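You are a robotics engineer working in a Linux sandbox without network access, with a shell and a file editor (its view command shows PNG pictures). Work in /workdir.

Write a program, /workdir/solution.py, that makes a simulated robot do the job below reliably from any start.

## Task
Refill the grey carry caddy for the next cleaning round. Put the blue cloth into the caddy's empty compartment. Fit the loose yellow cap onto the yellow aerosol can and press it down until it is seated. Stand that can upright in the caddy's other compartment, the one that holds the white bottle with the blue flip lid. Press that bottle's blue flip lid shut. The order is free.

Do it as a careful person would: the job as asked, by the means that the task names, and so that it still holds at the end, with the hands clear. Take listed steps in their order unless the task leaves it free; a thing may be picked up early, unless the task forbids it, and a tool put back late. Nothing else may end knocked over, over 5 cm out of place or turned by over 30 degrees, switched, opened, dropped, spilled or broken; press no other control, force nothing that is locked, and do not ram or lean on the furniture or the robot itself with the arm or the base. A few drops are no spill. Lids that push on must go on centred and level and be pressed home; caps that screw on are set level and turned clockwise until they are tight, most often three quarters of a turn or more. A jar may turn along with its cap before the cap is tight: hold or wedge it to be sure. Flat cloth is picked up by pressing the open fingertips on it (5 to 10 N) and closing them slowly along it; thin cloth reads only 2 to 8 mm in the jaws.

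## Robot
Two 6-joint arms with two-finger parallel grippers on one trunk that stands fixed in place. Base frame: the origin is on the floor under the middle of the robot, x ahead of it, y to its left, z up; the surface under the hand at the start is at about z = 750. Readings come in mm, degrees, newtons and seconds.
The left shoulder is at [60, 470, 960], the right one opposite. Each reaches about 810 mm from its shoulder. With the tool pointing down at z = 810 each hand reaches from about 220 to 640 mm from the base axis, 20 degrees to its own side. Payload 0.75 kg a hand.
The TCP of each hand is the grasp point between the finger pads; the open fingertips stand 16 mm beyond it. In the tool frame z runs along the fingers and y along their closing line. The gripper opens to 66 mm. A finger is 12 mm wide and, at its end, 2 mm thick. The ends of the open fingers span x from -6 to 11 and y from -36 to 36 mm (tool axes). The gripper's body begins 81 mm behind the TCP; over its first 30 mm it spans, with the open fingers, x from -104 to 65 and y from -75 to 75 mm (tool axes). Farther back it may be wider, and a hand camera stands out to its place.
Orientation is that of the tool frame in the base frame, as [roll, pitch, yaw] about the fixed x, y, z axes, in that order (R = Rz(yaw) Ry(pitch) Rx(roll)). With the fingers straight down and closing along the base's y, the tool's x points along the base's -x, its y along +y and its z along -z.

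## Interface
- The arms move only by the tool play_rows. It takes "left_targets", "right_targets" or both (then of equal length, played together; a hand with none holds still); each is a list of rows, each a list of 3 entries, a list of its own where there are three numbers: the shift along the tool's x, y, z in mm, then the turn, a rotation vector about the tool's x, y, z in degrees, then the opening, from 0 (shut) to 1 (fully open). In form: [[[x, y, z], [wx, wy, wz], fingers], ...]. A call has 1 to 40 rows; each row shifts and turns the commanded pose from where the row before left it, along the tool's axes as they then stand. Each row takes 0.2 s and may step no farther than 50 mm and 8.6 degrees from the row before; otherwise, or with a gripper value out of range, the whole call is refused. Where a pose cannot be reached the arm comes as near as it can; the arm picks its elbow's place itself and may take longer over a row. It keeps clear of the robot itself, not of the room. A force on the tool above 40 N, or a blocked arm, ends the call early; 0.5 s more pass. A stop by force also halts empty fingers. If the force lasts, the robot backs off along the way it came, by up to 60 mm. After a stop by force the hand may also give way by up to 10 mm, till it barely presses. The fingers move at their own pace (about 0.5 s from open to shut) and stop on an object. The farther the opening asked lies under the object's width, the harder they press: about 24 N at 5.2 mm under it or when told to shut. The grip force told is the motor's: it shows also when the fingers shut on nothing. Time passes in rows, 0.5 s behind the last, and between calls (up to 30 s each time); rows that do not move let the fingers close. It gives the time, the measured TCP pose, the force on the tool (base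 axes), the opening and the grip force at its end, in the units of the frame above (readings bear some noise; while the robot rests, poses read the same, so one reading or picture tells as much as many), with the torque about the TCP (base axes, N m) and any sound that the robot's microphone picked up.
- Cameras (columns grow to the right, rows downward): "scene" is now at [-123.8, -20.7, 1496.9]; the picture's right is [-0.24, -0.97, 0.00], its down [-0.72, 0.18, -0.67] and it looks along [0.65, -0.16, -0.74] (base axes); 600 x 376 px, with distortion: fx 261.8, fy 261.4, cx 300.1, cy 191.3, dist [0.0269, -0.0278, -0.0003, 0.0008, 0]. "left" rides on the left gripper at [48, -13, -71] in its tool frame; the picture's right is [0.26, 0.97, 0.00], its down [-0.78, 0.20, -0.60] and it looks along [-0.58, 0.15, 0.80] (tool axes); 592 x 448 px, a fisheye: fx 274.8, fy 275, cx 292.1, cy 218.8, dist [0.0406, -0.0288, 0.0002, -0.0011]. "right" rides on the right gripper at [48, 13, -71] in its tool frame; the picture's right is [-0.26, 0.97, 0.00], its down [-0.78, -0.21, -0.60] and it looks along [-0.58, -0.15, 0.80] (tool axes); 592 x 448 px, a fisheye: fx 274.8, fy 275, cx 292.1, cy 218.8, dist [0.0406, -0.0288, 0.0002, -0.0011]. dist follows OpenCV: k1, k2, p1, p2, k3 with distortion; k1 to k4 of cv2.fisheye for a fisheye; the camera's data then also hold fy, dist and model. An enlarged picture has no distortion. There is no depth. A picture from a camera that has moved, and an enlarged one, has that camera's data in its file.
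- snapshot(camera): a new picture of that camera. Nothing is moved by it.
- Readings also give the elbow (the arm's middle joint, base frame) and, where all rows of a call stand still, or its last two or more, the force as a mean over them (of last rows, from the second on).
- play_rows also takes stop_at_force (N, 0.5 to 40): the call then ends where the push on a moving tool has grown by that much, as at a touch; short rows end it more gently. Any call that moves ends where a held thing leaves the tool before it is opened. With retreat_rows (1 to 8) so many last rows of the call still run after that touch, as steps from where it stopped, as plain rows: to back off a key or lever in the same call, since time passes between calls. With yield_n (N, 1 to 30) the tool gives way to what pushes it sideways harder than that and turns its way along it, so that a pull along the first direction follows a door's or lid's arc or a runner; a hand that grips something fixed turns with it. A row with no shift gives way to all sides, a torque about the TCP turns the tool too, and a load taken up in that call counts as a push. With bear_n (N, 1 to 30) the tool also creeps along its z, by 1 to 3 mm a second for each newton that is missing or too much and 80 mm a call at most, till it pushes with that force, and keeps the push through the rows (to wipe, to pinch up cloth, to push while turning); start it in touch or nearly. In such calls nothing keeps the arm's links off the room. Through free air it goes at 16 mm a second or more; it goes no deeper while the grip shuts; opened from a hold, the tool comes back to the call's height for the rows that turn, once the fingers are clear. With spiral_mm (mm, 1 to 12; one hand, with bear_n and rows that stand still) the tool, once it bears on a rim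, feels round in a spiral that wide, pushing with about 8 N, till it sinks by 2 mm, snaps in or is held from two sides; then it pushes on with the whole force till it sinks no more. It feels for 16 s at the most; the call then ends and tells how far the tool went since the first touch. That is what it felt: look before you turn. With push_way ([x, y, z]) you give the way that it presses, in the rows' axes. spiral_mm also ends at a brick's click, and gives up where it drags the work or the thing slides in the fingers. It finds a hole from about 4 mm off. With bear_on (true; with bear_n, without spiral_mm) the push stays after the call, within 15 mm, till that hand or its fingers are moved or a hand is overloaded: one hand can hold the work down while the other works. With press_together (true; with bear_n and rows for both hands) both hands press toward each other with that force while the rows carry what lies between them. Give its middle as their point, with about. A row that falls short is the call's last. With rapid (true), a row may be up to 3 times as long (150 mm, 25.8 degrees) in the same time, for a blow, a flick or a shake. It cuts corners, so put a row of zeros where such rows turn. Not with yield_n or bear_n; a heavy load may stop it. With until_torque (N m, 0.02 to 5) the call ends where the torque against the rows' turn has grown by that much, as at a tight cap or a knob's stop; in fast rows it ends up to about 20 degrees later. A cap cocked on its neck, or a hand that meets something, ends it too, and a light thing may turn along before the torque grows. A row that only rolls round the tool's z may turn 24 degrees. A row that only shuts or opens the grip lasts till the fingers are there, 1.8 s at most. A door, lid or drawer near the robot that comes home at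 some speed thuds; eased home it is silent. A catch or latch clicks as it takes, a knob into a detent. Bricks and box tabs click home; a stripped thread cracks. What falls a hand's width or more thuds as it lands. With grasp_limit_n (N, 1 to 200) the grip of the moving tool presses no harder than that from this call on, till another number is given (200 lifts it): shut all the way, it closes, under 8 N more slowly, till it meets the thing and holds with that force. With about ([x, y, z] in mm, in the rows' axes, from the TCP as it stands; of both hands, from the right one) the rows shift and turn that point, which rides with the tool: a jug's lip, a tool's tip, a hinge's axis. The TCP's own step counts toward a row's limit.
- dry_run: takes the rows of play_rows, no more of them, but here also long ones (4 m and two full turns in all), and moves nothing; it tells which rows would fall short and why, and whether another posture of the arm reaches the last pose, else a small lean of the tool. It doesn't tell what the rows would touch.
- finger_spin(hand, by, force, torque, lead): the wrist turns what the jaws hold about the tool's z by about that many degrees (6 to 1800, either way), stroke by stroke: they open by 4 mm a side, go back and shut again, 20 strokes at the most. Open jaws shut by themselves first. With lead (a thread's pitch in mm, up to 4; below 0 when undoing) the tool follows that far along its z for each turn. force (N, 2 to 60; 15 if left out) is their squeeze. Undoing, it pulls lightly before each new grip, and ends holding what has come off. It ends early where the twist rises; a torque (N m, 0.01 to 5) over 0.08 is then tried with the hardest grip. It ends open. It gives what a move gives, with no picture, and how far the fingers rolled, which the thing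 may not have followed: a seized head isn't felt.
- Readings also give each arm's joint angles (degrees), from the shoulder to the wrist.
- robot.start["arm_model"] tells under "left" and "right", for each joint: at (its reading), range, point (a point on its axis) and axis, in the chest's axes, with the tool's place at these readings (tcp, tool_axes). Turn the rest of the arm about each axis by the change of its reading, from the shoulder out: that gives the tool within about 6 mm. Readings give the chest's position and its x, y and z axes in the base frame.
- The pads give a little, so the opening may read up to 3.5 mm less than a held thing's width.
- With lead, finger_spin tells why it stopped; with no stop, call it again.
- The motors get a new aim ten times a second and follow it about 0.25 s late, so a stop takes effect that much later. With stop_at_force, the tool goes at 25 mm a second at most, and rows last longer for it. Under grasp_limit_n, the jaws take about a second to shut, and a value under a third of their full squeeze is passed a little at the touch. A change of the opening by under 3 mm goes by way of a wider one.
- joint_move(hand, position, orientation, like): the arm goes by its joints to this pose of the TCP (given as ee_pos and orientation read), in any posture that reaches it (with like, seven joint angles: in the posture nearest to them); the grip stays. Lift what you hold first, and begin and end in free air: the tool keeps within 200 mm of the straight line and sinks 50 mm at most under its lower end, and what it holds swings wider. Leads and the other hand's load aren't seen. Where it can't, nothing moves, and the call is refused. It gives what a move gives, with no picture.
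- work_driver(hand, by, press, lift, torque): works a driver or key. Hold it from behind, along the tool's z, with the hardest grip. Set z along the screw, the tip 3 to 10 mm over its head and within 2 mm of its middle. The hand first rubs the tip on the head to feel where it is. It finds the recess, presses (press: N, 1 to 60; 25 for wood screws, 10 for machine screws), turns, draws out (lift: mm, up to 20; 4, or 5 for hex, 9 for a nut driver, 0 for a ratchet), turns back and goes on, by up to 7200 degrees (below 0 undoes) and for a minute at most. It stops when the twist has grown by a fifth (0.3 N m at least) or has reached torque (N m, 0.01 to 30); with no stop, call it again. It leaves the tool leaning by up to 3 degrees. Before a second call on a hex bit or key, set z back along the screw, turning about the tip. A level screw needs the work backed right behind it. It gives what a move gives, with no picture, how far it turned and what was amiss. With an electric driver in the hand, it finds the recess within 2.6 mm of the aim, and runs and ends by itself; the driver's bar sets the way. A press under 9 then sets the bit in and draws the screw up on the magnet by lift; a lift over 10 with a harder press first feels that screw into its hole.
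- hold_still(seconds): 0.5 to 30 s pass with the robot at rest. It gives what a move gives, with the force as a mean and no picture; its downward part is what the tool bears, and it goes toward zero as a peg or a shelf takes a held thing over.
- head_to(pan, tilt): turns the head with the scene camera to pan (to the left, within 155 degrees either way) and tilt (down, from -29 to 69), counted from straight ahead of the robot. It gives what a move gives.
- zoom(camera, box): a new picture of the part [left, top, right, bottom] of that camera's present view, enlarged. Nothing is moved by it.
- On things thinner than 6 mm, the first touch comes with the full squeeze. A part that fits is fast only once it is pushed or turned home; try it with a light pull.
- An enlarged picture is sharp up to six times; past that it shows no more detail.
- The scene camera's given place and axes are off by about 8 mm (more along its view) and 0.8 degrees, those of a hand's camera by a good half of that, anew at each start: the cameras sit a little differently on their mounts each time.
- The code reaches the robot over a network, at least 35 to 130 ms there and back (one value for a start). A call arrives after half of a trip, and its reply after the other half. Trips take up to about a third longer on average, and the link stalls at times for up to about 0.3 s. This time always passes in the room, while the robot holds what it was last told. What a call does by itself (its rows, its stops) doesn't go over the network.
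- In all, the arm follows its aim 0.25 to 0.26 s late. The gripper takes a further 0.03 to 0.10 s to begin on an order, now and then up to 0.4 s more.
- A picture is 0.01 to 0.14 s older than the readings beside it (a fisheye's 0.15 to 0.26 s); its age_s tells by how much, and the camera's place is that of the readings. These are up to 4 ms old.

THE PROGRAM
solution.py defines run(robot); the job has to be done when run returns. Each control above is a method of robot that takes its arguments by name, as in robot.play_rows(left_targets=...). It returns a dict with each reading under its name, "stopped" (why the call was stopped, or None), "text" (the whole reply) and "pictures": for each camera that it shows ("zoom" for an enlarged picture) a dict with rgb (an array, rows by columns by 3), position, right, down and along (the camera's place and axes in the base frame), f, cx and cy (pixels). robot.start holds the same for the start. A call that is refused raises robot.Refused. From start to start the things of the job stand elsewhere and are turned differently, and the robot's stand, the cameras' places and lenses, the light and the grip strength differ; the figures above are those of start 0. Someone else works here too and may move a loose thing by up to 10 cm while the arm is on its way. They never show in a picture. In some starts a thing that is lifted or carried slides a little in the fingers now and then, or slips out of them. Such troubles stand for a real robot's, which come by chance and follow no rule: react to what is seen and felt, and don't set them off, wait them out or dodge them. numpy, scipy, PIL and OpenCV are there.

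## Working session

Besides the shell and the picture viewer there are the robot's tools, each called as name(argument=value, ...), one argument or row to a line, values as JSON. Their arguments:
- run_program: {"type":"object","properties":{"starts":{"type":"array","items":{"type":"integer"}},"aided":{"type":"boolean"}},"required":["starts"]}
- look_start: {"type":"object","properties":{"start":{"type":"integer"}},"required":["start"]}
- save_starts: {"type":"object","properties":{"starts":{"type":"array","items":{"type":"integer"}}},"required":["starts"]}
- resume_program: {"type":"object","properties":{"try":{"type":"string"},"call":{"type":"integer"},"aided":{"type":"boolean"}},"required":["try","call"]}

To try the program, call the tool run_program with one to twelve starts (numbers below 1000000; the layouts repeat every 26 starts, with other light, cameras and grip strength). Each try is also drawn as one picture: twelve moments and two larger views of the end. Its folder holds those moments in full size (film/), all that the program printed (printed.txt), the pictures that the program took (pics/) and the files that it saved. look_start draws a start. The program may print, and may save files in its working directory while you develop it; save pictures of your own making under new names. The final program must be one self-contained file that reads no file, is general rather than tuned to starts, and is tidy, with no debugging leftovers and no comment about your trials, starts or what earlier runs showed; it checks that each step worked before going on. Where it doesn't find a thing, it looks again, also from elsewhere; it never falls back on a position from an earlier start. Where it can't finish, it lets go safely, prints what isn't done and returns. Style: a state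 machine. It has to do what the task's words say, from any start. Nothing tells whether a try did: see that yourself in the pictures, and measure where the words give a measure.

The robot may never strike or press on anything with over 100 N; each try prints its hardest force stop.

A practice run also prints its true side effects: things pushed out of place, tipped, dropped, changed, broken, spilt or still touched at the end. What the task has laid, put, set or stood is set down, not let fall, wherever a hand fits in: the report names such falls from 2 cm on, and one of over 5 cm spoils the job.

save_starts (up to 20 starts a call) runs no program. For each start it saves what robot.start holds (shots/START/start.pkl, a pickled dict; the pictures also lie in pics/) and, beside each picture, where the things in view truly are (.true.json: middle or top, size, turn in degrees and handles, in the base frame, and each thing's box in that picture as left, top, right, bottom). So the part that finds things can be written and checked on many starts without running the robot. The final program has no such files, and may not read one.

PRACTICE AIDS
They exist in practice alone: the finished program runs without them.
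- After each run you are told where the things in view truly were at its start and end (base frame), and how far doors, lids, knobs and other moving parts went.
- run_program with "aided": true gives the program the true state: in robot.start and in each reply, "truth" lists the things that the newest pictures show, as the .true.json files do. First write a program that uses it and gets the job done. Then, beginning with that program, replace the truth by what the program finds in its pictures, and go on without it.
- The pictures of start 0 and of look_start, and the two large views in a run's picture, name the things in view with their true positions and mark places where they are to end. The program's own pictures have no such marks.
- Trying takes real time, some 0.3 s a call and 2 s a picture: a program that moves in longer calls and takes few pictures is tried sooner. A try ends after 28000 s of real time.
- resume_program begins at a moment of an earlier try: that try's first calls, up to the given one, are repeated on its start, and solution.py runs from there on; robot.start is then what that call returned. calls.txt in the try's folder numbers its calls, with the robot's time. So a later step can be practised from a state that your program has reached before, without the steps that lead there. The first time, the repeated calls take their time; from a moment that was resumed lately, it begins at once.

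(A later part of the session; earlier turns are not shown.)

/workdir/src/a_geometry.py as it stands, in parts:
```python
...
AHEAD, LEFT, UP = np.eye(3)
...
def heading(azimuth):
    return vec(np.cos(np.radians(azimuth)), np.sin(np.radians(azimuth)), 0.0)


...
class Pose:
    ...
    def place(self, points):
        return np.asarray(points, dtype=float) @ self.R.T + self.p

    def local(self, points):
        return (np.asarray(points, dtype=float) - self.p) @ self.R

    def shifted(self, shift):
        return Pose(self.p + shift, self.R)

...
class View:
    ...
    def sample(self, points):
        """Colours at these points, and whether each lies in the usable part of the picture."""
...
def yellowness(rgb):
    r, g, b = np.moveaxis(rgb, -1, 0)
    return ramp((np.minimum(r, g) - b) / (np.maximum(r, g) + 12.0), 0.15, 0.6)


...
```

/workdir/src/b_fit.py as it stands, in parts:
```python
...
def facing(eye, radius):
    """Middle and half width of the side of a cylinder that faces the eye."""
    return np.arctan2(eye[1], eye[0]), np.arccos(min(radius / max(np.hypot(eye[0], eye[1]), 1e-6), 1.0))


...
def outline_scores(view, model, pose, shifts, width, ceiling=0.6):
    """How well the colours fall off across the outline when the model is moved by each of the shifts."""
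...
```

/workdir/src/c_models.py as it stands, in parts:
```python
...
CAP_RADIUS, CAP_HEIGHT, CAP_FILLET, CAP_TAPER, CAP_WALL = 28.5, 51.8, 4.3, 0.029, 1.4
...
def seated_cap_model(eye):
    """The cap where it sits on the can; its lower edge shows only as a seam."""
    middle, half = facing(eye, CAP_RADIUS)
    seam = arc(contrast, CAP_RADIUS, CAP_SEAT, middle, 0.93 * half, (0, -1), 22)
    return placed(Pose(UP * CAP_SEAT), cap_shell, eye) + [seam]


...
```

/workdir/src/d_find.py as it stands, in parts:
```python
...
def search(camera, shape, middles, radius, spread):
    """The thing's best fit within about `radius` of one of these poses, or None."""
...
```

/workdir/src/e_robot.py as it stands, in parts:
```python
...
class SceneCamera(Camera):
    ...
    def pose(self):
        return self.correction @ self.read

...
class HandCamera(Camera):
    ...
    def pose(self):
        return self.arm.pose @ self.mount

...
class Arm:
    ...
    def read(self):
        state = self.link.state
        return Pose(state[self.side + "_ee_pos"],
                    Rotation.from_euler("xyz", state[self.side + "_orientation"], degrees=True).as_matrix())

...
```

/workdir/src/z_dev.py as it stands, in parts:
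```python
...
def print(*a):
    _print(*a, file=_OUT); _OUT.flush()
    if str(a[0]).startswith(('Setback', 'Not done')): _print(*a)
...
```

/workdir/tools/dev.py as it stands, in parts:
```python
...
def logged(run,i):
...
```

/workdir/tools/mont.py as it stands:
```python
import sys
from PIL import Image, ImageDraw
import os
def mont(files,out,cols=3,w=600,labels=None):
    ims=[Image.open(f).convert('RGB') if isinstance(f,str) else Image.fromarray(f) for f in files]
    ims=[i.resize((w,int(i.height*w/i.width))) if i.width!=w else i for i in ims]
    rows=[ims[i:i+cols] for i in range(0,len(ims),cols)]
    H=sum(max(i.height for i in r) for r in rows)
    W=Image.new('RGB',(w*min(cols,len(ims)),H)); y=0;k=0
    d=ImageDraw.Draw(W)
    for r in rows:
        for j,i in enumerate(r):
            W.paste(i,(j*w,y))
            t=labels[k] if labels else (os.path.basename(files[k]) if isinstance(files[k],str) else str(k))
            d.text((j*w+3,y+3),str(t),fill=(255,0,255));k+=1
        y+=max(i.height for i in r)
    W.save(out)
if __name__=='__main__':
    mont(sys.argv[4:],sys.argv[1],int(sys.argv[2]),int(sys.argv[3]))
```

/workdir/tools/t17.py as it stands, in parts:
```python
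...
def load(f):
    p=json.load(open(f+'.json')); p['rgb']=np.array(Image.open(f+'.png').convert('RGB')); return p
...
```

run_program(
  starts=[61,58,48,49,55],
  aided=true,
)

```text
start 61: the program ran to its end; ended at 511 s after 350 calls; force stops 0; side effects: none; picture: runs/027_start61/film.png
truly, at the start (base frame, mm): cleaning cloth middle [370.0, -502.0, 753.0], its own corners [[233.0, -382.0, 753.0], [250.0, -638.0, 753.0], [507.0, -622.0, 754.0], [490.0, -365.0, 755.0]], 100% lying open; caddy top [381.0, -140.0, 755.0], turned -90.0 degrees; furniture polish can middle [251.0, 243.0, 847.0], turned -81.0 degrees; cream cleaner flip lid middle [532.0, -251.0, 977.0], turned to 120.0 degrees (shut 0.0, open 150.0); carry caddy middle [440.0, -140.0, 856.0], turned -90.0 degrees; cream cleaner middle [498.0, -250.0, 857.0], turned -90.0 degrees
truly, at the end (base frame, mm): cleaning cloth middle [370.0, -151.0, 793.0], its own corners [[330.0, -129.0, 803.0], [405.0, -173.0, 757.0], [396.0, -178.0, 757.0], [337.0, -69.0, 766.0]], 16% lying open; furniture polish can middle [513.0, -21.0, 852.0], turned -51.0 degrees; cream cleaner flip lid middle [498.0, -251.0, 965.0], turned to -0.0 degrees (shut 0.0, open 150.0)
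truly, parts that move: cream cleaner flip lid turns from 0 (shut) to 150 (open) degrees: 120 at the start, -0 to 120 on the way, -0 at the end; spray bottle trigger turns from 0 (shut) to 20 (open) degrees: -0 at the start, -0 to -0 on the way, -0 at the end
Setback in stand_can: the capped can has shifted in the fingers.
Setback in stand_can: the capped can has shifted in the fingers.
Setback in pick_can: the capped can has shifted in the fingers.

start 58: the program ran to its end; ended at 338 s after 239 calls; force stops 0; side effects: none; picture: runs/027_start58/film.png
truly, at the start (base frame, mm): cleaning cloth middle [370.0, -502.0, 753.0], its own corners [[233.0, -382.0, 753.0], [250.0, -638.0, 753.0], [507.0, -622.0, 754.0], [490.0, -365.0, 755.0]], 100% lying open; caddy top [381.0, -140.0, 755.0], turned -90.0 degrees; furniture polish can middle [300.0, 248.0, 847.0], turned 119.0 degrees; cream cleaner flip lid middle [532.0, -251.0, 977.0], turned to 120.0 degrees (shut 0.0, open 150.0); cream cleaner middle [498.0, -250.0, 857.0], turned -90.0 degrees; carry caddy middle [440.0, -140.0, 856.0], turned -90.0 degrees; lid middle [420.0, 220.0, 776.0], turned -90.0 degrees
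truly, at the end (base frame, mm): cleaning cloth middle [373.0, -148.0, 788.0], its own corners [[342.0, -201.0, 757.0], [411.0, -215.0, 758.0], [431.0, -93.0, 775.0], [360.0, -114.0, 759.0]], 21% lying open; caddy top [381.0, -140.0, 755.0], turned -90.0 degrees; furniture polish can middle [498.0, -27.0, 852.0], turned 135.0 degrees; cream cleaner flip lid middle [498.0, -251.0, 965.0], turned to -0.0 degrees (shut 0.0, open 150.0)
truly, parts that move: cream cleaner flip lid turns from 0 (shut) to 150 (open) degrees: 120 at the start, -0 to 120 on the way, -0 at the end; spray bottle trigger turns from 0 (shut) to 20 (open) degrees: -0 at the start, -0 to -0 on the way, -0 at the end
Setback in pick_can: the capped can has shifted in the fingers.
Setback in stand_can: the capped can has shifted in the fingers.

start 48: the program ran to its end; ended at 246 s after 172 calls; force stops 0; side effects: none; picture: runs/027_start48/film.png
truly, at the start (base frame, mm): cleaning cloth middle [320.0, -402.0, 753.0], its own corners [[182.0, -282.0, 753.0], [199.0, -538.0, 753.0], [457.0, -522.0, 754.0], [440.0, -265.0, 755.0]], 100% lying open; caddy top [332.0, -40.0, 755.0], turned -90.0 degrees; furniture polish can middle [384.0, 242.0, 847.0], turned -12.0 degrees; cream cleaner flip lid middle [482.0, -151.0, 977.0], turned to 120.0 degrees (shut 0.0, open 150.0); cream cleaner middle [448.0, -151.0, 857.0], turned -90.0 degrees; carry caddy middle [390.0, -40.0, 856.0], turned -90.0 degrees; lid middle [370.0, 320.0, 776.0], turned -90.0 degrees
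truly, at the end (base frame, mm): cleaning cloth middle [324.0, -72.0, 791.0], its own corners [[280.0, -44.0, 769.0], [354.0, -87.0, 757.0], [355.0, -110.0, 757.0], [309.0, 12.0, 760.0]], 17% lying open; furniture polish can middle [462.0, 75.0, 852.0], turned -49.0 degrees; cream cleaner flip lid middle [448.0, -151.0, 965.0], turned to -0.0 degrees (shut 0.0, open 150.0)
truly, parts that move: cream cleaner flip lid turns from 0 (shut) to 150 (open) degrees: 120 at the start, -0 to 120 on the way, -0 at the end; spray bottle trigger turns from 0 (shut) to 20 (open) degrees: -0 at the start, -0 to -0 on the way, -0 at the end

start 49: the program ran to its end; ended at 253 s after 169 calls; force stops 0; side effects: none; picture: runs/027_start49/film.png
truly, at the start (base frame, mm): cleaning cloth middle [370.0, -402.0, 753.0], its own corners [[232.0, -282.0, 753.0], [249.0, -538.0, 753.0], [507.0, -522.0, 754.0], [490.0, -265.0, 755.0]], 100% lying open; caddy top [381.0, -40.0, 755.0], turned -90.0 degrees; furniture polish can middle [246.0, 210.0, 847.0], turned -27.0 degrees; cream cleaner flip lid middle [532.0, -151.0, 977.0], turned to 120.0 degrees (shut 0.0, open 150.0); cream cleaner middle [498.0, -150.0, 857.0], turned -90.0 degrees; carry caddy middle [440.0, -40.0, 856.0], turned -90.0 degrees; lid middle [420.0, 320.0, 776.0], turned -90.0 degrees
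truly, at the end (base frame, mm): cleaning cloth middle [379.0, -90.0, 780.0], its own corners [[354.0, -175.0, 757.0], [373.0, -164.0, 757.0], [410.0, -115.0, 757.0], [351.0, 40.0, 772.0]], 25% lying open; furniture polish can middle [505.0, 76.0, 852.0], turned -24.0 degrees; cream cleaner flip lid middle [498.0, -151.0, 964.0], turned to -0.0 degrees (shut 0.0, open 150.0)
truly, parts that move: cream cleaner flip lid turns from 0 (shut) to 150 (open) degrees: 120 at the start, -0 to 120 on the way, -0 at the end; spray bottle trigger turns from 0 (shut) to 20 (open) degrees: -0 at the start, -0 to -0 on the way, -0 at the end

start 55: the program ran to its end; ended at 575 s after 404 calls; force stops 0; side effects: none; picture: runs/027_start55/film.png
truly, at the start (base frame, mm): cleaning cloth middle [370.0, -502.0, 753.0], its own corners [[232.0, -382.0, 753.0], [249.0, -638.0, 753.0], [507.0, -622.0, 754.0], [490.0, -365.0, 755.0]], 100% lying open; caddy top [381.0, -140.0, 755.0], turned -90.0 degrees; furniture polish can middle [226.0, 166.0, 847.0], turned 71.0 degrees; cream cleaner flip lid middle [532.0, -251.0, 977.0], turned to 120.0 degrees (shut 0.0, open 150.0); cream cleaner middle [498.0, -250.0, 857.0], turned -90.0 degrees; carry caddy middle [440.0, -140.0, 856.0], turned -90.0 degrees
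truly, at the end (base frame, mm): cleaning cloth middle [371.0, -136.0, 785.0], its own corners [[345.0, -222.0, 757.0], [390.0, -211.0, 757.0], [419.0, -148.0, 760.0], [322.0, -47.0, 842.0]], 21% lying open; caddy top [381.0, -140.0, 754.0], turned -90.0 degrees; furniture polish can middle [512.0, -25.0, 852.0], turned 88.0 degrees; cream cleaner flip lid middle [498.0, -251.0, 964.0], turned to -0.0 degrees (shut 0.0, open 150.0)
truly, parts that move: cream cleaner flip lid turns from 0 (shut) to 150 (open) degrees: 120 at the start, -0 to 120 on the way, -0 at the end; spray bottle trigger turns from 0 (shut) to 20 (open) degrees: -0 at the start, -0 to -0 on the way, -0 at the end
Setback in pick_can: the capped can has shifted in the fingers.
Setback in stand_can: the capped can has shifted in the fingers.
Setback in pick_can: the capped can has shifted in the fingers.
Setback in pick_can: the capped can has shifted in the fingers.
```

```bash
cd /workdir && for s in 61 58 55 48 49; do echo "--- $s"; awk '/== pick_can/{c++} c>=1' runs/027_start$s/log.txt | awk '/^== (pick_can|stand_can|recover)/{printf "%s@%s ", $2,$3; st=$2} /^== survey/{st=""} st!="" && /^   #/{match($0,/g [0-9.]+/); g=substr($0,RSTART+2,RLENGTH-2); match($0,/\[[^]]*\]/); split(substr($0,RSTART+1,RLENGTH-2),a,", "); z=a[3]} st!="" && /weigh/{printf "\n     %s  gap %s handz %s canz %s  ", $0, g, z, cz} /TRUE furn/{match($0,/\[[^]]*\]/); n=split(substr($0,RSTART+1,RLENGTH-2),b," "); cz=b[n]} /chose/&&st!=""{printf "%s%s ",$2,$3} END{print ""}' | cut -c1-190; done
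```

```text
--- 61
pick_can@156s [-12070] 
           weigh slide 0.0 0.67 0.65 0.63 0.58 0.52 0.49 0.56 0.54 0.48  gap 55.4 handz 1041.8 canz 989.  stand_can@183s 
           weigh slide 52.7 0.62 0.60 0.58 0.48 0.57 0.48 0.62 0.63 0.59  gap 53.9 handz 1041.4 canz 987.  recover@194s 
           weigh slide 52.9 0.60 0.59  gap 53.9 handz 1041.4 canz 987.  pick_can@254s [-12070] 
           weigh slide 0.0 0.64 0.63 0.54 0.61 0.58 0.56 0.52 0.53 0.45  gap 56.1 handz 1040.2 canz 990.  stand_can@281s 
           weigh slide 50.1 0.60 0.55 0.55 0.59 0.60 0.60 0.60 0.61 0.53  gap 54.6 handz 1039.6 canz 988.  recover@292s 
           weigh slide 50.0 0.62 0.65 0.46  gap 54.6 handz 1039.6 canz 990.  pick_can@352s [-12070] 
           weigh slide 17.9 0.62 0.57 0.66 0.62 0.66 0.50 0.55 0.53 0.52  gap 55.2 handz 1041.6 canz 988.  recover@378s 
           weigh slide 25.5 0.65 0.67 0.67 0.59 0.58 0.58 0.48  gap 55.2 handz 1041.6 canz 988.  pick_can@427s [-12070] 
           weigh slide 0.0 0.68 0.64 0.52 0.59 0.63 0.56 0.58 0.56 0.54  gap 55.7 handz 1039.8 canz 987.  stand_can@454s 
           weigh slide 0.0 0.68 0.67 0.59 0.54 0.54 0.47 0.56 0.57 0.43  gap 55.7 handz 1045.6 canz 993.  
           weigh slide 0.0 0.69 0.67 0.60 0.57 0.58 0.50 0.56 0.55 0.52  gap 55.7 handz 1036.3 canz 983.  
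           weigh slide 0.0 0.68 0.67 0.56 0.60 0.55 0.49 0.52 0.54 0.56  gap 55.7 handz 962.7 canz 910.  
--- 58
pick_can@163s [-10070] 
           weigh slide 33.8 0.30 0.26 0.62 0.69 0.70 0.70 0.69 0.39 0.46  gap 54.3 handz 1046.5 canz 951.  recover@190s 
           weigh slide 33.8 0.79 0.76 0.41 0.46 0.43  gap 54.3 handz 1046.5 canz 953.  pick_can@228s [-10070] 
           weigh slide 0.5 0.55 0.55 0.49 0.47 0.54 0.44 0.52 0.52 0.37  gap 55.9 handz 1048.9 canz 987.  stand_can@256s 
           weigh slide 8.8 0.53 0.51 0.51 0.41 0.45 0.49 0.52 0.50 0.51  gap 55.9 handz 1047.1 canz 977.  
           weigh slide 60.0 0.55 0.56 0.45 0.44 0.48 0.56 0.61 0.58  gap 55.9 handz 1066.0 canz 995.  recover@280s 
           weigh slide 60.0 0.62  gap 55.9 handz 1066.0 canz 995.  
--- 55
pick_can@148s [-12070] 
           weigh slide 26.1 0.62 0.60 0.57 0.64 0.66 0.48 0.48 0.46 0.47  gap 55.9 handz 1037.6 canz 988.  recover@180s 
           weigh slide 23.8 0.65 0.48 0.51 0.51 0.48 0.28  gap 55.9 handz 1037.6 canz 990.  pick_can@229s [-12070] 
           weigh slide 0.2 0.57 0.59 0.56 0.57 0.49 0.49 0.47 0.50 0.39  gap 55.9 handz 1036.7 canz 988.  stand_can@258s 
           weigh slide 52.1 0.52 0.54 0.52 0.48 0.41 0.52 0.54 0.54 0.41  gap 55.9 handz 1044.7 canz 994.  recover@269s 
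           weigh slide 52.0 0.57 0.49  gap 55.9 handz 1044.7 canz 994.  pick_can@330s [-12070] 
           weigh slide 22.2 0.61 0.63 0.64 0.58 0.48 0.50 0.44 0.48 0.39  gap 55.9 handz 1036.8 canz 986.  recover@357s 
           weigh slide 26.7 0.61 0.63 0.51 0.45 0.48 0.34  gap 55.9 handz 1036.8 canz 988.  pick_can@408s [-11070] 
           weigh slide 18.0 0.60 0.58 0.62 0.61 0.54 0.39 0.44 0.44 0.39  gap 55.4 handz 1036.6 canz 987.  recover@437s 
           weigh slide 23.3 0.56 0.60 0.51 0.41 0.46 0.47 0.30  gap 55.4 handz 1036.6 canz 989.  pick_can@488s [-11070] 
           weigh slide 1.2 0.62 0.58 0.55 0.52 0.52 0.48 0.42 0.45 0.45  gap 54.6 handz 1034.2 canz 984.  stand_can@517s 
           weigh slide 3.1 0.52 0.53 0.53 0.52 0.52 0.44 0.44 0.44 0.44  gap 54.6 handz 1050.3 canz 998.  
           weigh slide 2.7 0.58 0.56 0.55 0.51 0.48 0.41 0.46 0.39 0.39  gap 54.6 handz 1039.5 canz 987.  
           weigh slide 2.6 0.56 0.49 0.53 0.53 0.54 0.45 0.47 0.39 0.36  gap 54.6 handz 965.6 canz 914.  
--- 48
pick_can@163s [-7049] 
           weigh slide 1.9 0.77 0.74 0.67 0.69 0.64 0.33 0.38 0.37 0.36  gap 55.7 handz 1039.5 canz 985.  stand_can@192s 
           weigh slide 2.6 0.69 0.68 0.59 0.65 0.59 0.57 0.41 0.41 0.42  gap 54.5 handz 1051.5 canz 999.  
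           weigh slide 2.2 0.78 0.74 0.64 0.63 0.53 0.50 0.36 0.45 0.41  gap 54.5 handz 1039.1 canz 986.  
           weigh slide 2.2 0.77 0.74 0.64 0.60 0.53 0.46 0.33 0.38 0.40  gap 54.5 handz 963.3 canz 911.  
--- 49
pick_can@160s [-10063] 
           weigh slide 2.4 0.53 0.51 0.45 0.52 0.49 0.45 0.44 0.39 0.36  gap 55.4 handz 1041.0 canz 990.  stand_can@191s 
           weigh slide 2.0 0.56 0.51 0.45 0.50 0.41 0.42 0.43 0.45 0.38  gap 55.4 handz 1043.5 canz 991.  
           weigh slide 2.1 0.54 0.53 0.43 0.43 0.43 0.42 0.43 0.44 0.36  gap 55.4 handz 1042.7 canz 990.  
           weigh slide 2.3 0.53 0.53 0.51 0.45 0.46 0.42 0.43 0.42 0.42  gap 55.4 handz 968.2 canz 916.  
```

```bash
cd /workdir && cat > tools/weighs.py <<'E'
import sys,pickle,glob,cv2,re,numpy as np
sys.path.insert(0,'/workdir/tools')
from mont import mont
def weighs(d):
    L=open(d+'/log.txt').read().split('\n'); return [int(re.search(r'fit(\d+)',L[i-1])[1]) for i,l in enumerate(L) if 'weigh slide' in l and 'capped_can' in L[i-1]]
if __name__=='__main__':
  ims=[];lab=[]
  for a in sys.argv[1:]:
    run,ks=a.split(':'); d='/workdir/runs/'+run; F=pickle.load(open(d+'/fits.pkl','rb')); W=weighs(d)
    for k in ks.split(','):
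        f=F[W[int(k)]]; v=f['views'][-1]
        im=np.ascontiguousarray(np.clip(v['view']['rgb']*1.3,0,255).astype(np.uint8))
        for (u,w),ok,s in zip(v['uv'],v['ok'],v['seen']):
            if abs(u)<5000 and abs(w)<5000: cv2.circle(im,(int(u*16),int(w*16)),26,(0,255,0) if ok and s else (255,0,0) if s else (0,100,255),-1,cv2.LINE_AA,4)
        ims.append(im); lab.append('%s %s %.2f'%(run,k,f['support']))
  mont(ims,'/workdir/view/a.png',3,560,lab)
E
python3 tools/weighs.py 027_start61:0,1 027_start58:0,4 027_start55:0 027_start48:0
```

```text
(no output)
```

View /workdir/view/a.png

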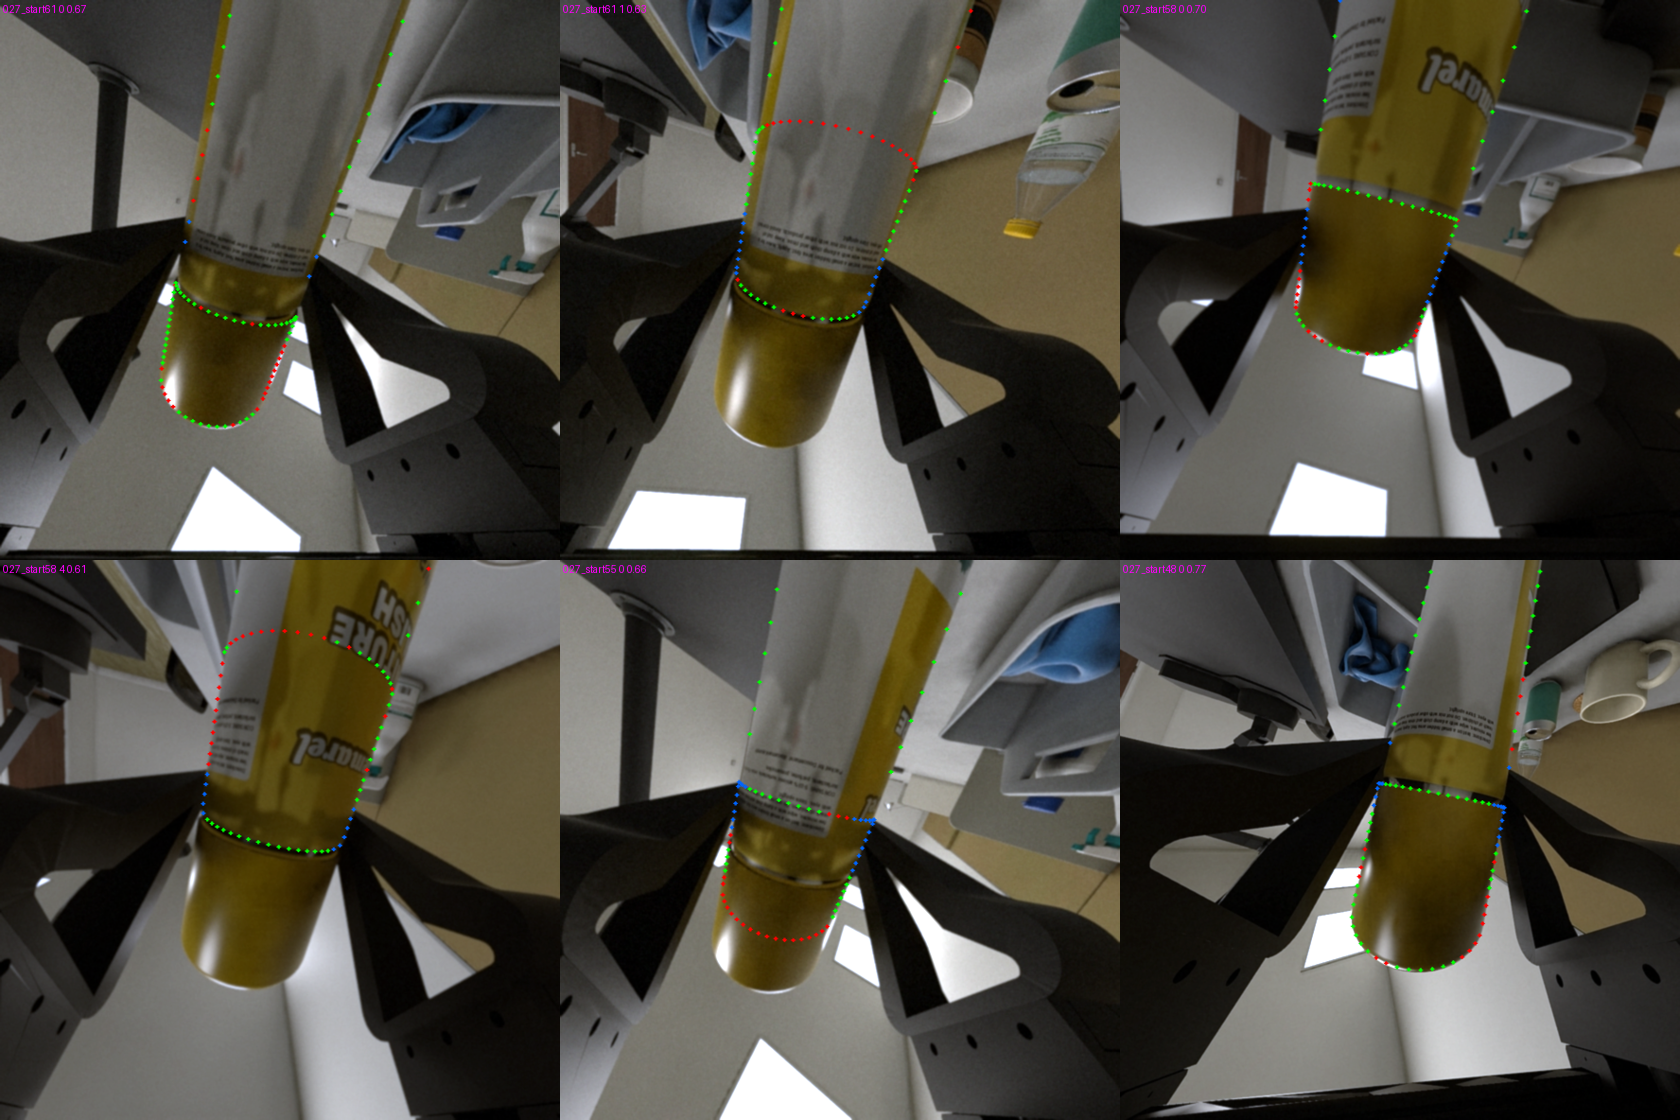

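```bash
cd /workdir && cat > tools/t20.py <<'E'
exec(open('/workdir/tools/dev.py').read())
from weighs import weighs
import os
for d in sorted(glob.glob('/workdir/runs/027*')):
    run=os.path.basename(d); L=open(d+'/log.txt').read()
    import re
    prev=[float(x) for x in re.findall(r'weigh slide ([\d.]+) (?:[\d.]+ ?)+',L)]
    for k,i in enumerate(weighs(d)):
        vs,g,f=logged(run,i); v=vs[0]; S=np.arange(-60,66,2.)
        out=[]
        for model in (capped_can_model,seated_cap_model,lambda e: seated_cap_model(e)[-2:-1]):
            sc=np.array([outline_scores(v,model,g.shifted(-g.axis*s),np.zeros((1,3)),3.)[0] for s in S])
            b=np.argmax(sc); out.append('%4.0f %.2f/%.2f'%(S[b],sc[b],sc[np.abs(S-S[b])>12].max()))
        print(run,k,'fit moved %.0f'%((g.p-f.p)@g.axis),' | '.join(out))
E
python3 tools/t20.py
```

```text
027_start48 0 fit moved -1   58 0.57/0.52 |   58 0.59/0.58 |   58 0.97/0.70
027_start48 1 fit moved 1    0 0.54/0.50 |    0 0.67/0.56 |   64 0.92/0.58
027_start48 2 fit moved -1   62 0.42/0.39 |   62 0.62/0.53 |   62 0.91/0.68
027_start48 3 fit moved -0   64 0.44/0.38 |   64 0.64/0.52 |   64 0.89/0.71
027_start49 0 fit moved 3    0 0.49/0.38 |    0 0.54/0.48 |    0 0.72/0.61
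027_start49 1 fit moved -1   -4 0.49/0.37 |    2 0.54/0.45 |   52 0.83/0.64
027_start49 2 fit moved -0    2 0.47/0.34 |    2 0.52/0.45 |   52 0.71/0.62
027_start49 3 fit moved -0    2 0.46/0.35 |    2 0.53/0.48 |   52 0.75/0.62
027_start55 0 fit moved 25    0 0.47/0.41 |    0 0.50/0.50 |   54 0.73/0.56
027_start55 1 fit moved -6  -24 0.54/0.41 |  -24 0.59/0.54 |  -24 0.60/0.53
027_start55 2 fit moved -1    4 0.51/0.40 |    4 0.55/0.52 |   54 0.73/0.56
027_start55 3 fit moved 51   -2 0.54/0.39 |   -2 0.59/0.49 |   54 0.76/0.71
027_start55 4 fit moved -1  -54 0.47/0.38 |  -52 0.60/0.52 |    2 0.89/0.52
027_start55 5 fit moved 20   -2 0.56/0.42 |   -2 0.61/0.55 |    4 0.63/0.60
027_start55 6 fit moved 2  -24 0.54/0.42 |  -18 0.59/0.53 |   32 0.65/0.60
027_start55 7 fit moved 17   -2 0.60/0.45 |   -2 0.65/0.58 |    2 0.70/0.67
027_start55 8 fit moved 2  -22 0.54/0.41 |  -22 0.59/0.53 |   34 0.65/0.58
027_start55 9 fit moved 1    0 0.57/0.44 |    0 0.63/0.56 |   -2 0.60/0.54
027_start55 10 fit moved 1   -2 0.52/0.37 |   -2 0.56/0.49 |    2 0.67/0.57
027_start55 11 fit moved -1   -4 0.46/0.32 |   -4 0.50/0.42 |    2 0.64/0.57
027_start55 12 fit moved -1   -4 0.49/0.35 |    4 0.57/0.45 |    4 0.67/0.56
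027_start58 0 fit moved 34   32 0.55/0.38 |   32 0.68/0.45 |   36 0.99/0.26
027_start58 1 fit moved -3   56 0.56/0.52 |   56 0.80/0.67 |    0 0.99/0.92
027_start58 2 fit moved -1    0 0.56/0.43 |    0 0.61/0.56 |    4 0.65/0.63
027_start58 3 fit moved 7    6 0.52/0.40 |    6 0.57/0.48 |   62 0.73/0.72
027_start58 4 fit moved 50    2 0.50/0.37 |    2 0.56/0.43 |    4 0.72/0.58
027_start58 5 fit moved 0    2 0.36/0.35 |  -22 0.44/0.42 |  -24 0.59/0.49
027_start61 0 fit moved -3   -2 0.55/0.46 |    4 0.59/0.57 |   54 0.77/0.60
027_start61 1 fit moved 55  -12 0.57/0.48 |  -14 0.63/0.53 |  -12 0.72/0.71
027_start61 2 fit moved -1  -60 0.35/0.34 |  -46 0.48/0.47 |  -18 0.56/0.40
027_start61 3 fit moved -2    4 0.54/0.44 |    4 0.58/0.57 |   52 0.92/0.58
027_start61 4 fit moved 51   -4 0.59/0.47 |   -4 0.65/0.56 |  -10 0.69/0.60
027_start61 5 fit moved -2  -54 0.45/0.36 |  -54 0.63/0.50 |    2 0.66/0.60
027_start61 6 fit moved 17    4 0.54/0.45 |    4 0.58/0.58 |    4 0.58/0.55
027_start61 7 fit moved 6  -20 0.56/0.43 |  -20 0.60/0.56 |   36 0.70/0.59
027_start61 8 fit moved -4   -2 0.49/0.45 |   24 0.54/0.52 |   54 0.74/0.55
027_start61 9 fit moved 0    0 0.57/0.47 |    0 0.64/0.55 |    2 0.74/0.63
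027_start61 10 fit moved -1    0 0.56/0.46 |    0 0.61/0.53 |    0 0.72/0.62
027_start61 11 fit moved -0    0 0.57/0.48 |    6 0.65/0.57 |    6 0.74/0.67
```

```bash
cd /workdir && cat > tools/t20.py <<'E'
exec(open('/workdir/tools/dev.py').read())
from weighs import weighs
import os,re
def profile(v,g,S):
    a=facing(g.local(v.pose.p),CAP_RADIUS)[0]
    ring=np.array([heading(np.degrees(a)+k) for k in (-30,-15,0,15,30)])*CAP_RADIUS
    def yel(lo,hi,s): 
        rgb,seen=v.sample(g.place(ring[:,None]+UP*(np.arange(lo,hi,2.)-s)[:,None])); return yellowness(rgb).mean()
    return np.array([yel(186,212,s)-yel(218,244,s) for s in S])
for d in sorted(glob.glob('/workdir/runs/027*')):
    run=os.path.basename(d); L=open(d+'/log.txt').read()
    for k,i in enumerate(weighs(d)):
        vs,g,f=logged(run,i); v=vs[0]; S=np.arange(-60,66,2.)
        out=[]
        for model in (capped_can_model,lambda e: seated_cap_model(e)[-2:-1],None):
            sc=np.array([np.mean([outline_scores(v,model,g.shifted(-g.axis*s),np.zeros((1,3)),w)[0] for w in (4,8,14)]) for s in S]) if model else profile(v,g,S)
            b=np.argmax(sc); out.append('%4.0f %.2f/%.2f'%(S[b],sc[b],sc[np.abs(S-S[b])>16].max()))
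        print(run,k,'fit moved %3.0f'%((g.p-f.p)@g.axis),' | '.join(out))
E
python3 tools/t20.py
```

```text
027_start48 0 fit moved  -1    4 0.49/0.44 |    4 0.93/0.69 |    4 0.77/0.43
027_start48 1 fit moved   1    0 0.51/0.46 |    2 0.87/0.68 |    4 0.76/0.48
027_start48 2 fit moved  -1   24 0.38/0.26 |   20 0.64/0.31 |   18 0.48/0.20
027_start48 3 fit moved  -0   20 0.36/0.29 |   20 0.64/0.32 |   16 0.47/0.16
027_start49 0 fit moved   3   -2 0.52/0.44 |   20 0.78/0.73 |    4 0.70/0.49
027_start49 1 fit moved  -1   -4 0.46/0.39 |   22 0.77/0.75 |    6 0.61/0.50
027_start49 2 fit moved  -0    0 0.45/0.38 |   20 0.76/0.72 |    6 0.61/0.51
027_start49 3 fit moved  -0    0 0.45/0.37 |   20 0.77/0.72 |    6 0.61/0.51
027_start55 0 fit moved  25   -6 0.51/0.45 |    4 0.80/0.70 |    4 0.56/0.39
027_start55 1 fit moved  -6  -30 0.51/0.42 |  -22 0.79/0.73 |  -22 0.56/0.35
027_start55 2 fit moved  -1   -4 0.50/0.42 |    4 0.78/0.70 |    4 0.55/0.36
027_start55 3 fit moved  51   -6 0.52/0.43 |    2 0.75/0.69 |    6 0.56/0.38
027_start55 4 fit moved  -1  -54 0.33/0.29 |  -14 0.61/0.35 |  -18 0.25/0.12
027_start55 5 fit moved  20   -6 0.51/0.43 |    6 0.78/0.73 |    6 0.57/0.39
027_start55 6 fit moved   2  -24 0.50/0.42 |  -16 0.78/0.74 |  -16 0.57/0.39
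027_start55 7 fit moved  17   -6 0.51/0.43 |    4 0.76/0.70 |    6 0.54/0.43
027_start55 8 fit moved   2  -26 0.50/0.43 |  -16 0.77/0.71 |  -16 0.57/0.41
027_start55 9 fit moved   1  -10 0.52/0.45 |    0 0.76/0.69 |    0 0.54/0.38
027_start55 10 fit moved   1   -6 0.49/0.39 |    6 0.74/0.69 |    6 0.55/0.41
027_start55 11 fit moved  -1   -4 0.45/0.36 |    6 0.73/0.71 |    6 0.55/0.43
027_start55 12 fit moved  -1   -4 0.47/0.39 |    6 0.73/0.72 |    6 0.56/0.44
027_start58 0 fit moved  34   36 0.47/0.43 |   36 1.00/0.38 |   38 0.90/0.43
027_start58 1 fit moved  -3    2 0.46/0.42 |    2 1.00/0.61 |    2 0.89/0.39
027_start58 2 fit moved  -1   -2 0.54/0.44 |    6 0.80/0.68 |    6 0.62/0.40
027_start58 3 fit moved   7    4 0.50/0.40 |   12 0.82/0.69 |   12 0.70/0.48
027_start58 4 fit moved  50   -4 0.49/0.39 |    6 0.82/0.70 |    6 0.75/0.44
027_start58 5 fit moved   0    4 0.31/0.30 |  -16 0.42/0.40 |  -60 0.16/0.12
027_start61 0 fit moved  -3   -4 0.51/0.44 |    6 0.79/0.68 |    6 0.56/0.33
027_start61 1 fit moved  55  -16 0.54/0.47 |  -12 0.74/0.66 |   -8 0.58/0.34
027_start61 2 fit moved  -1  -54 0.22/0.21 |  -20 0.54/0.34 |  -16 0.30/0.10
027_start61 3 fit moved  -2   -6 0.52/0.46 |    4 0.79/0.76 |    6 0.57/0.34
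027_start61 4 fit moved  51  -10 0.54/0.44 |  -14 0.79/0.66 |   -6 0.61/0.33
027_start61 5 fit moved  -2  -54 0.28/0.24 |  -14 0.64/0.22 |  -18 0.34/0.08
027_start61 6 fit moved  17   -2 0.51/0.42 |    6 0.79/0.71 |    6 0.57/0.37
027_start61 7 fit moved   6  -26 0.52/0.46 |  -14 0.79/0.73 |  -14 0.57/0.38
027_start61 8 fit moved  -4   -4 0.51/0.45 |    4 0.80/0.73 |    4 0.58/0.41
027_start61 9 fit moved   0   -2 0.53/0.45 |   -4 0.75/0.68 |    6 0.60/0.39
027_start61 10 fit moved  -1    0 0.52/0.43 |   -4 0.75/0.68 |    6 0.58/0.40
027_start61 11 fit moved  -0   -2 0.54/0.45 |    6 0.74/0.67 |    8 0.60/0.39
```

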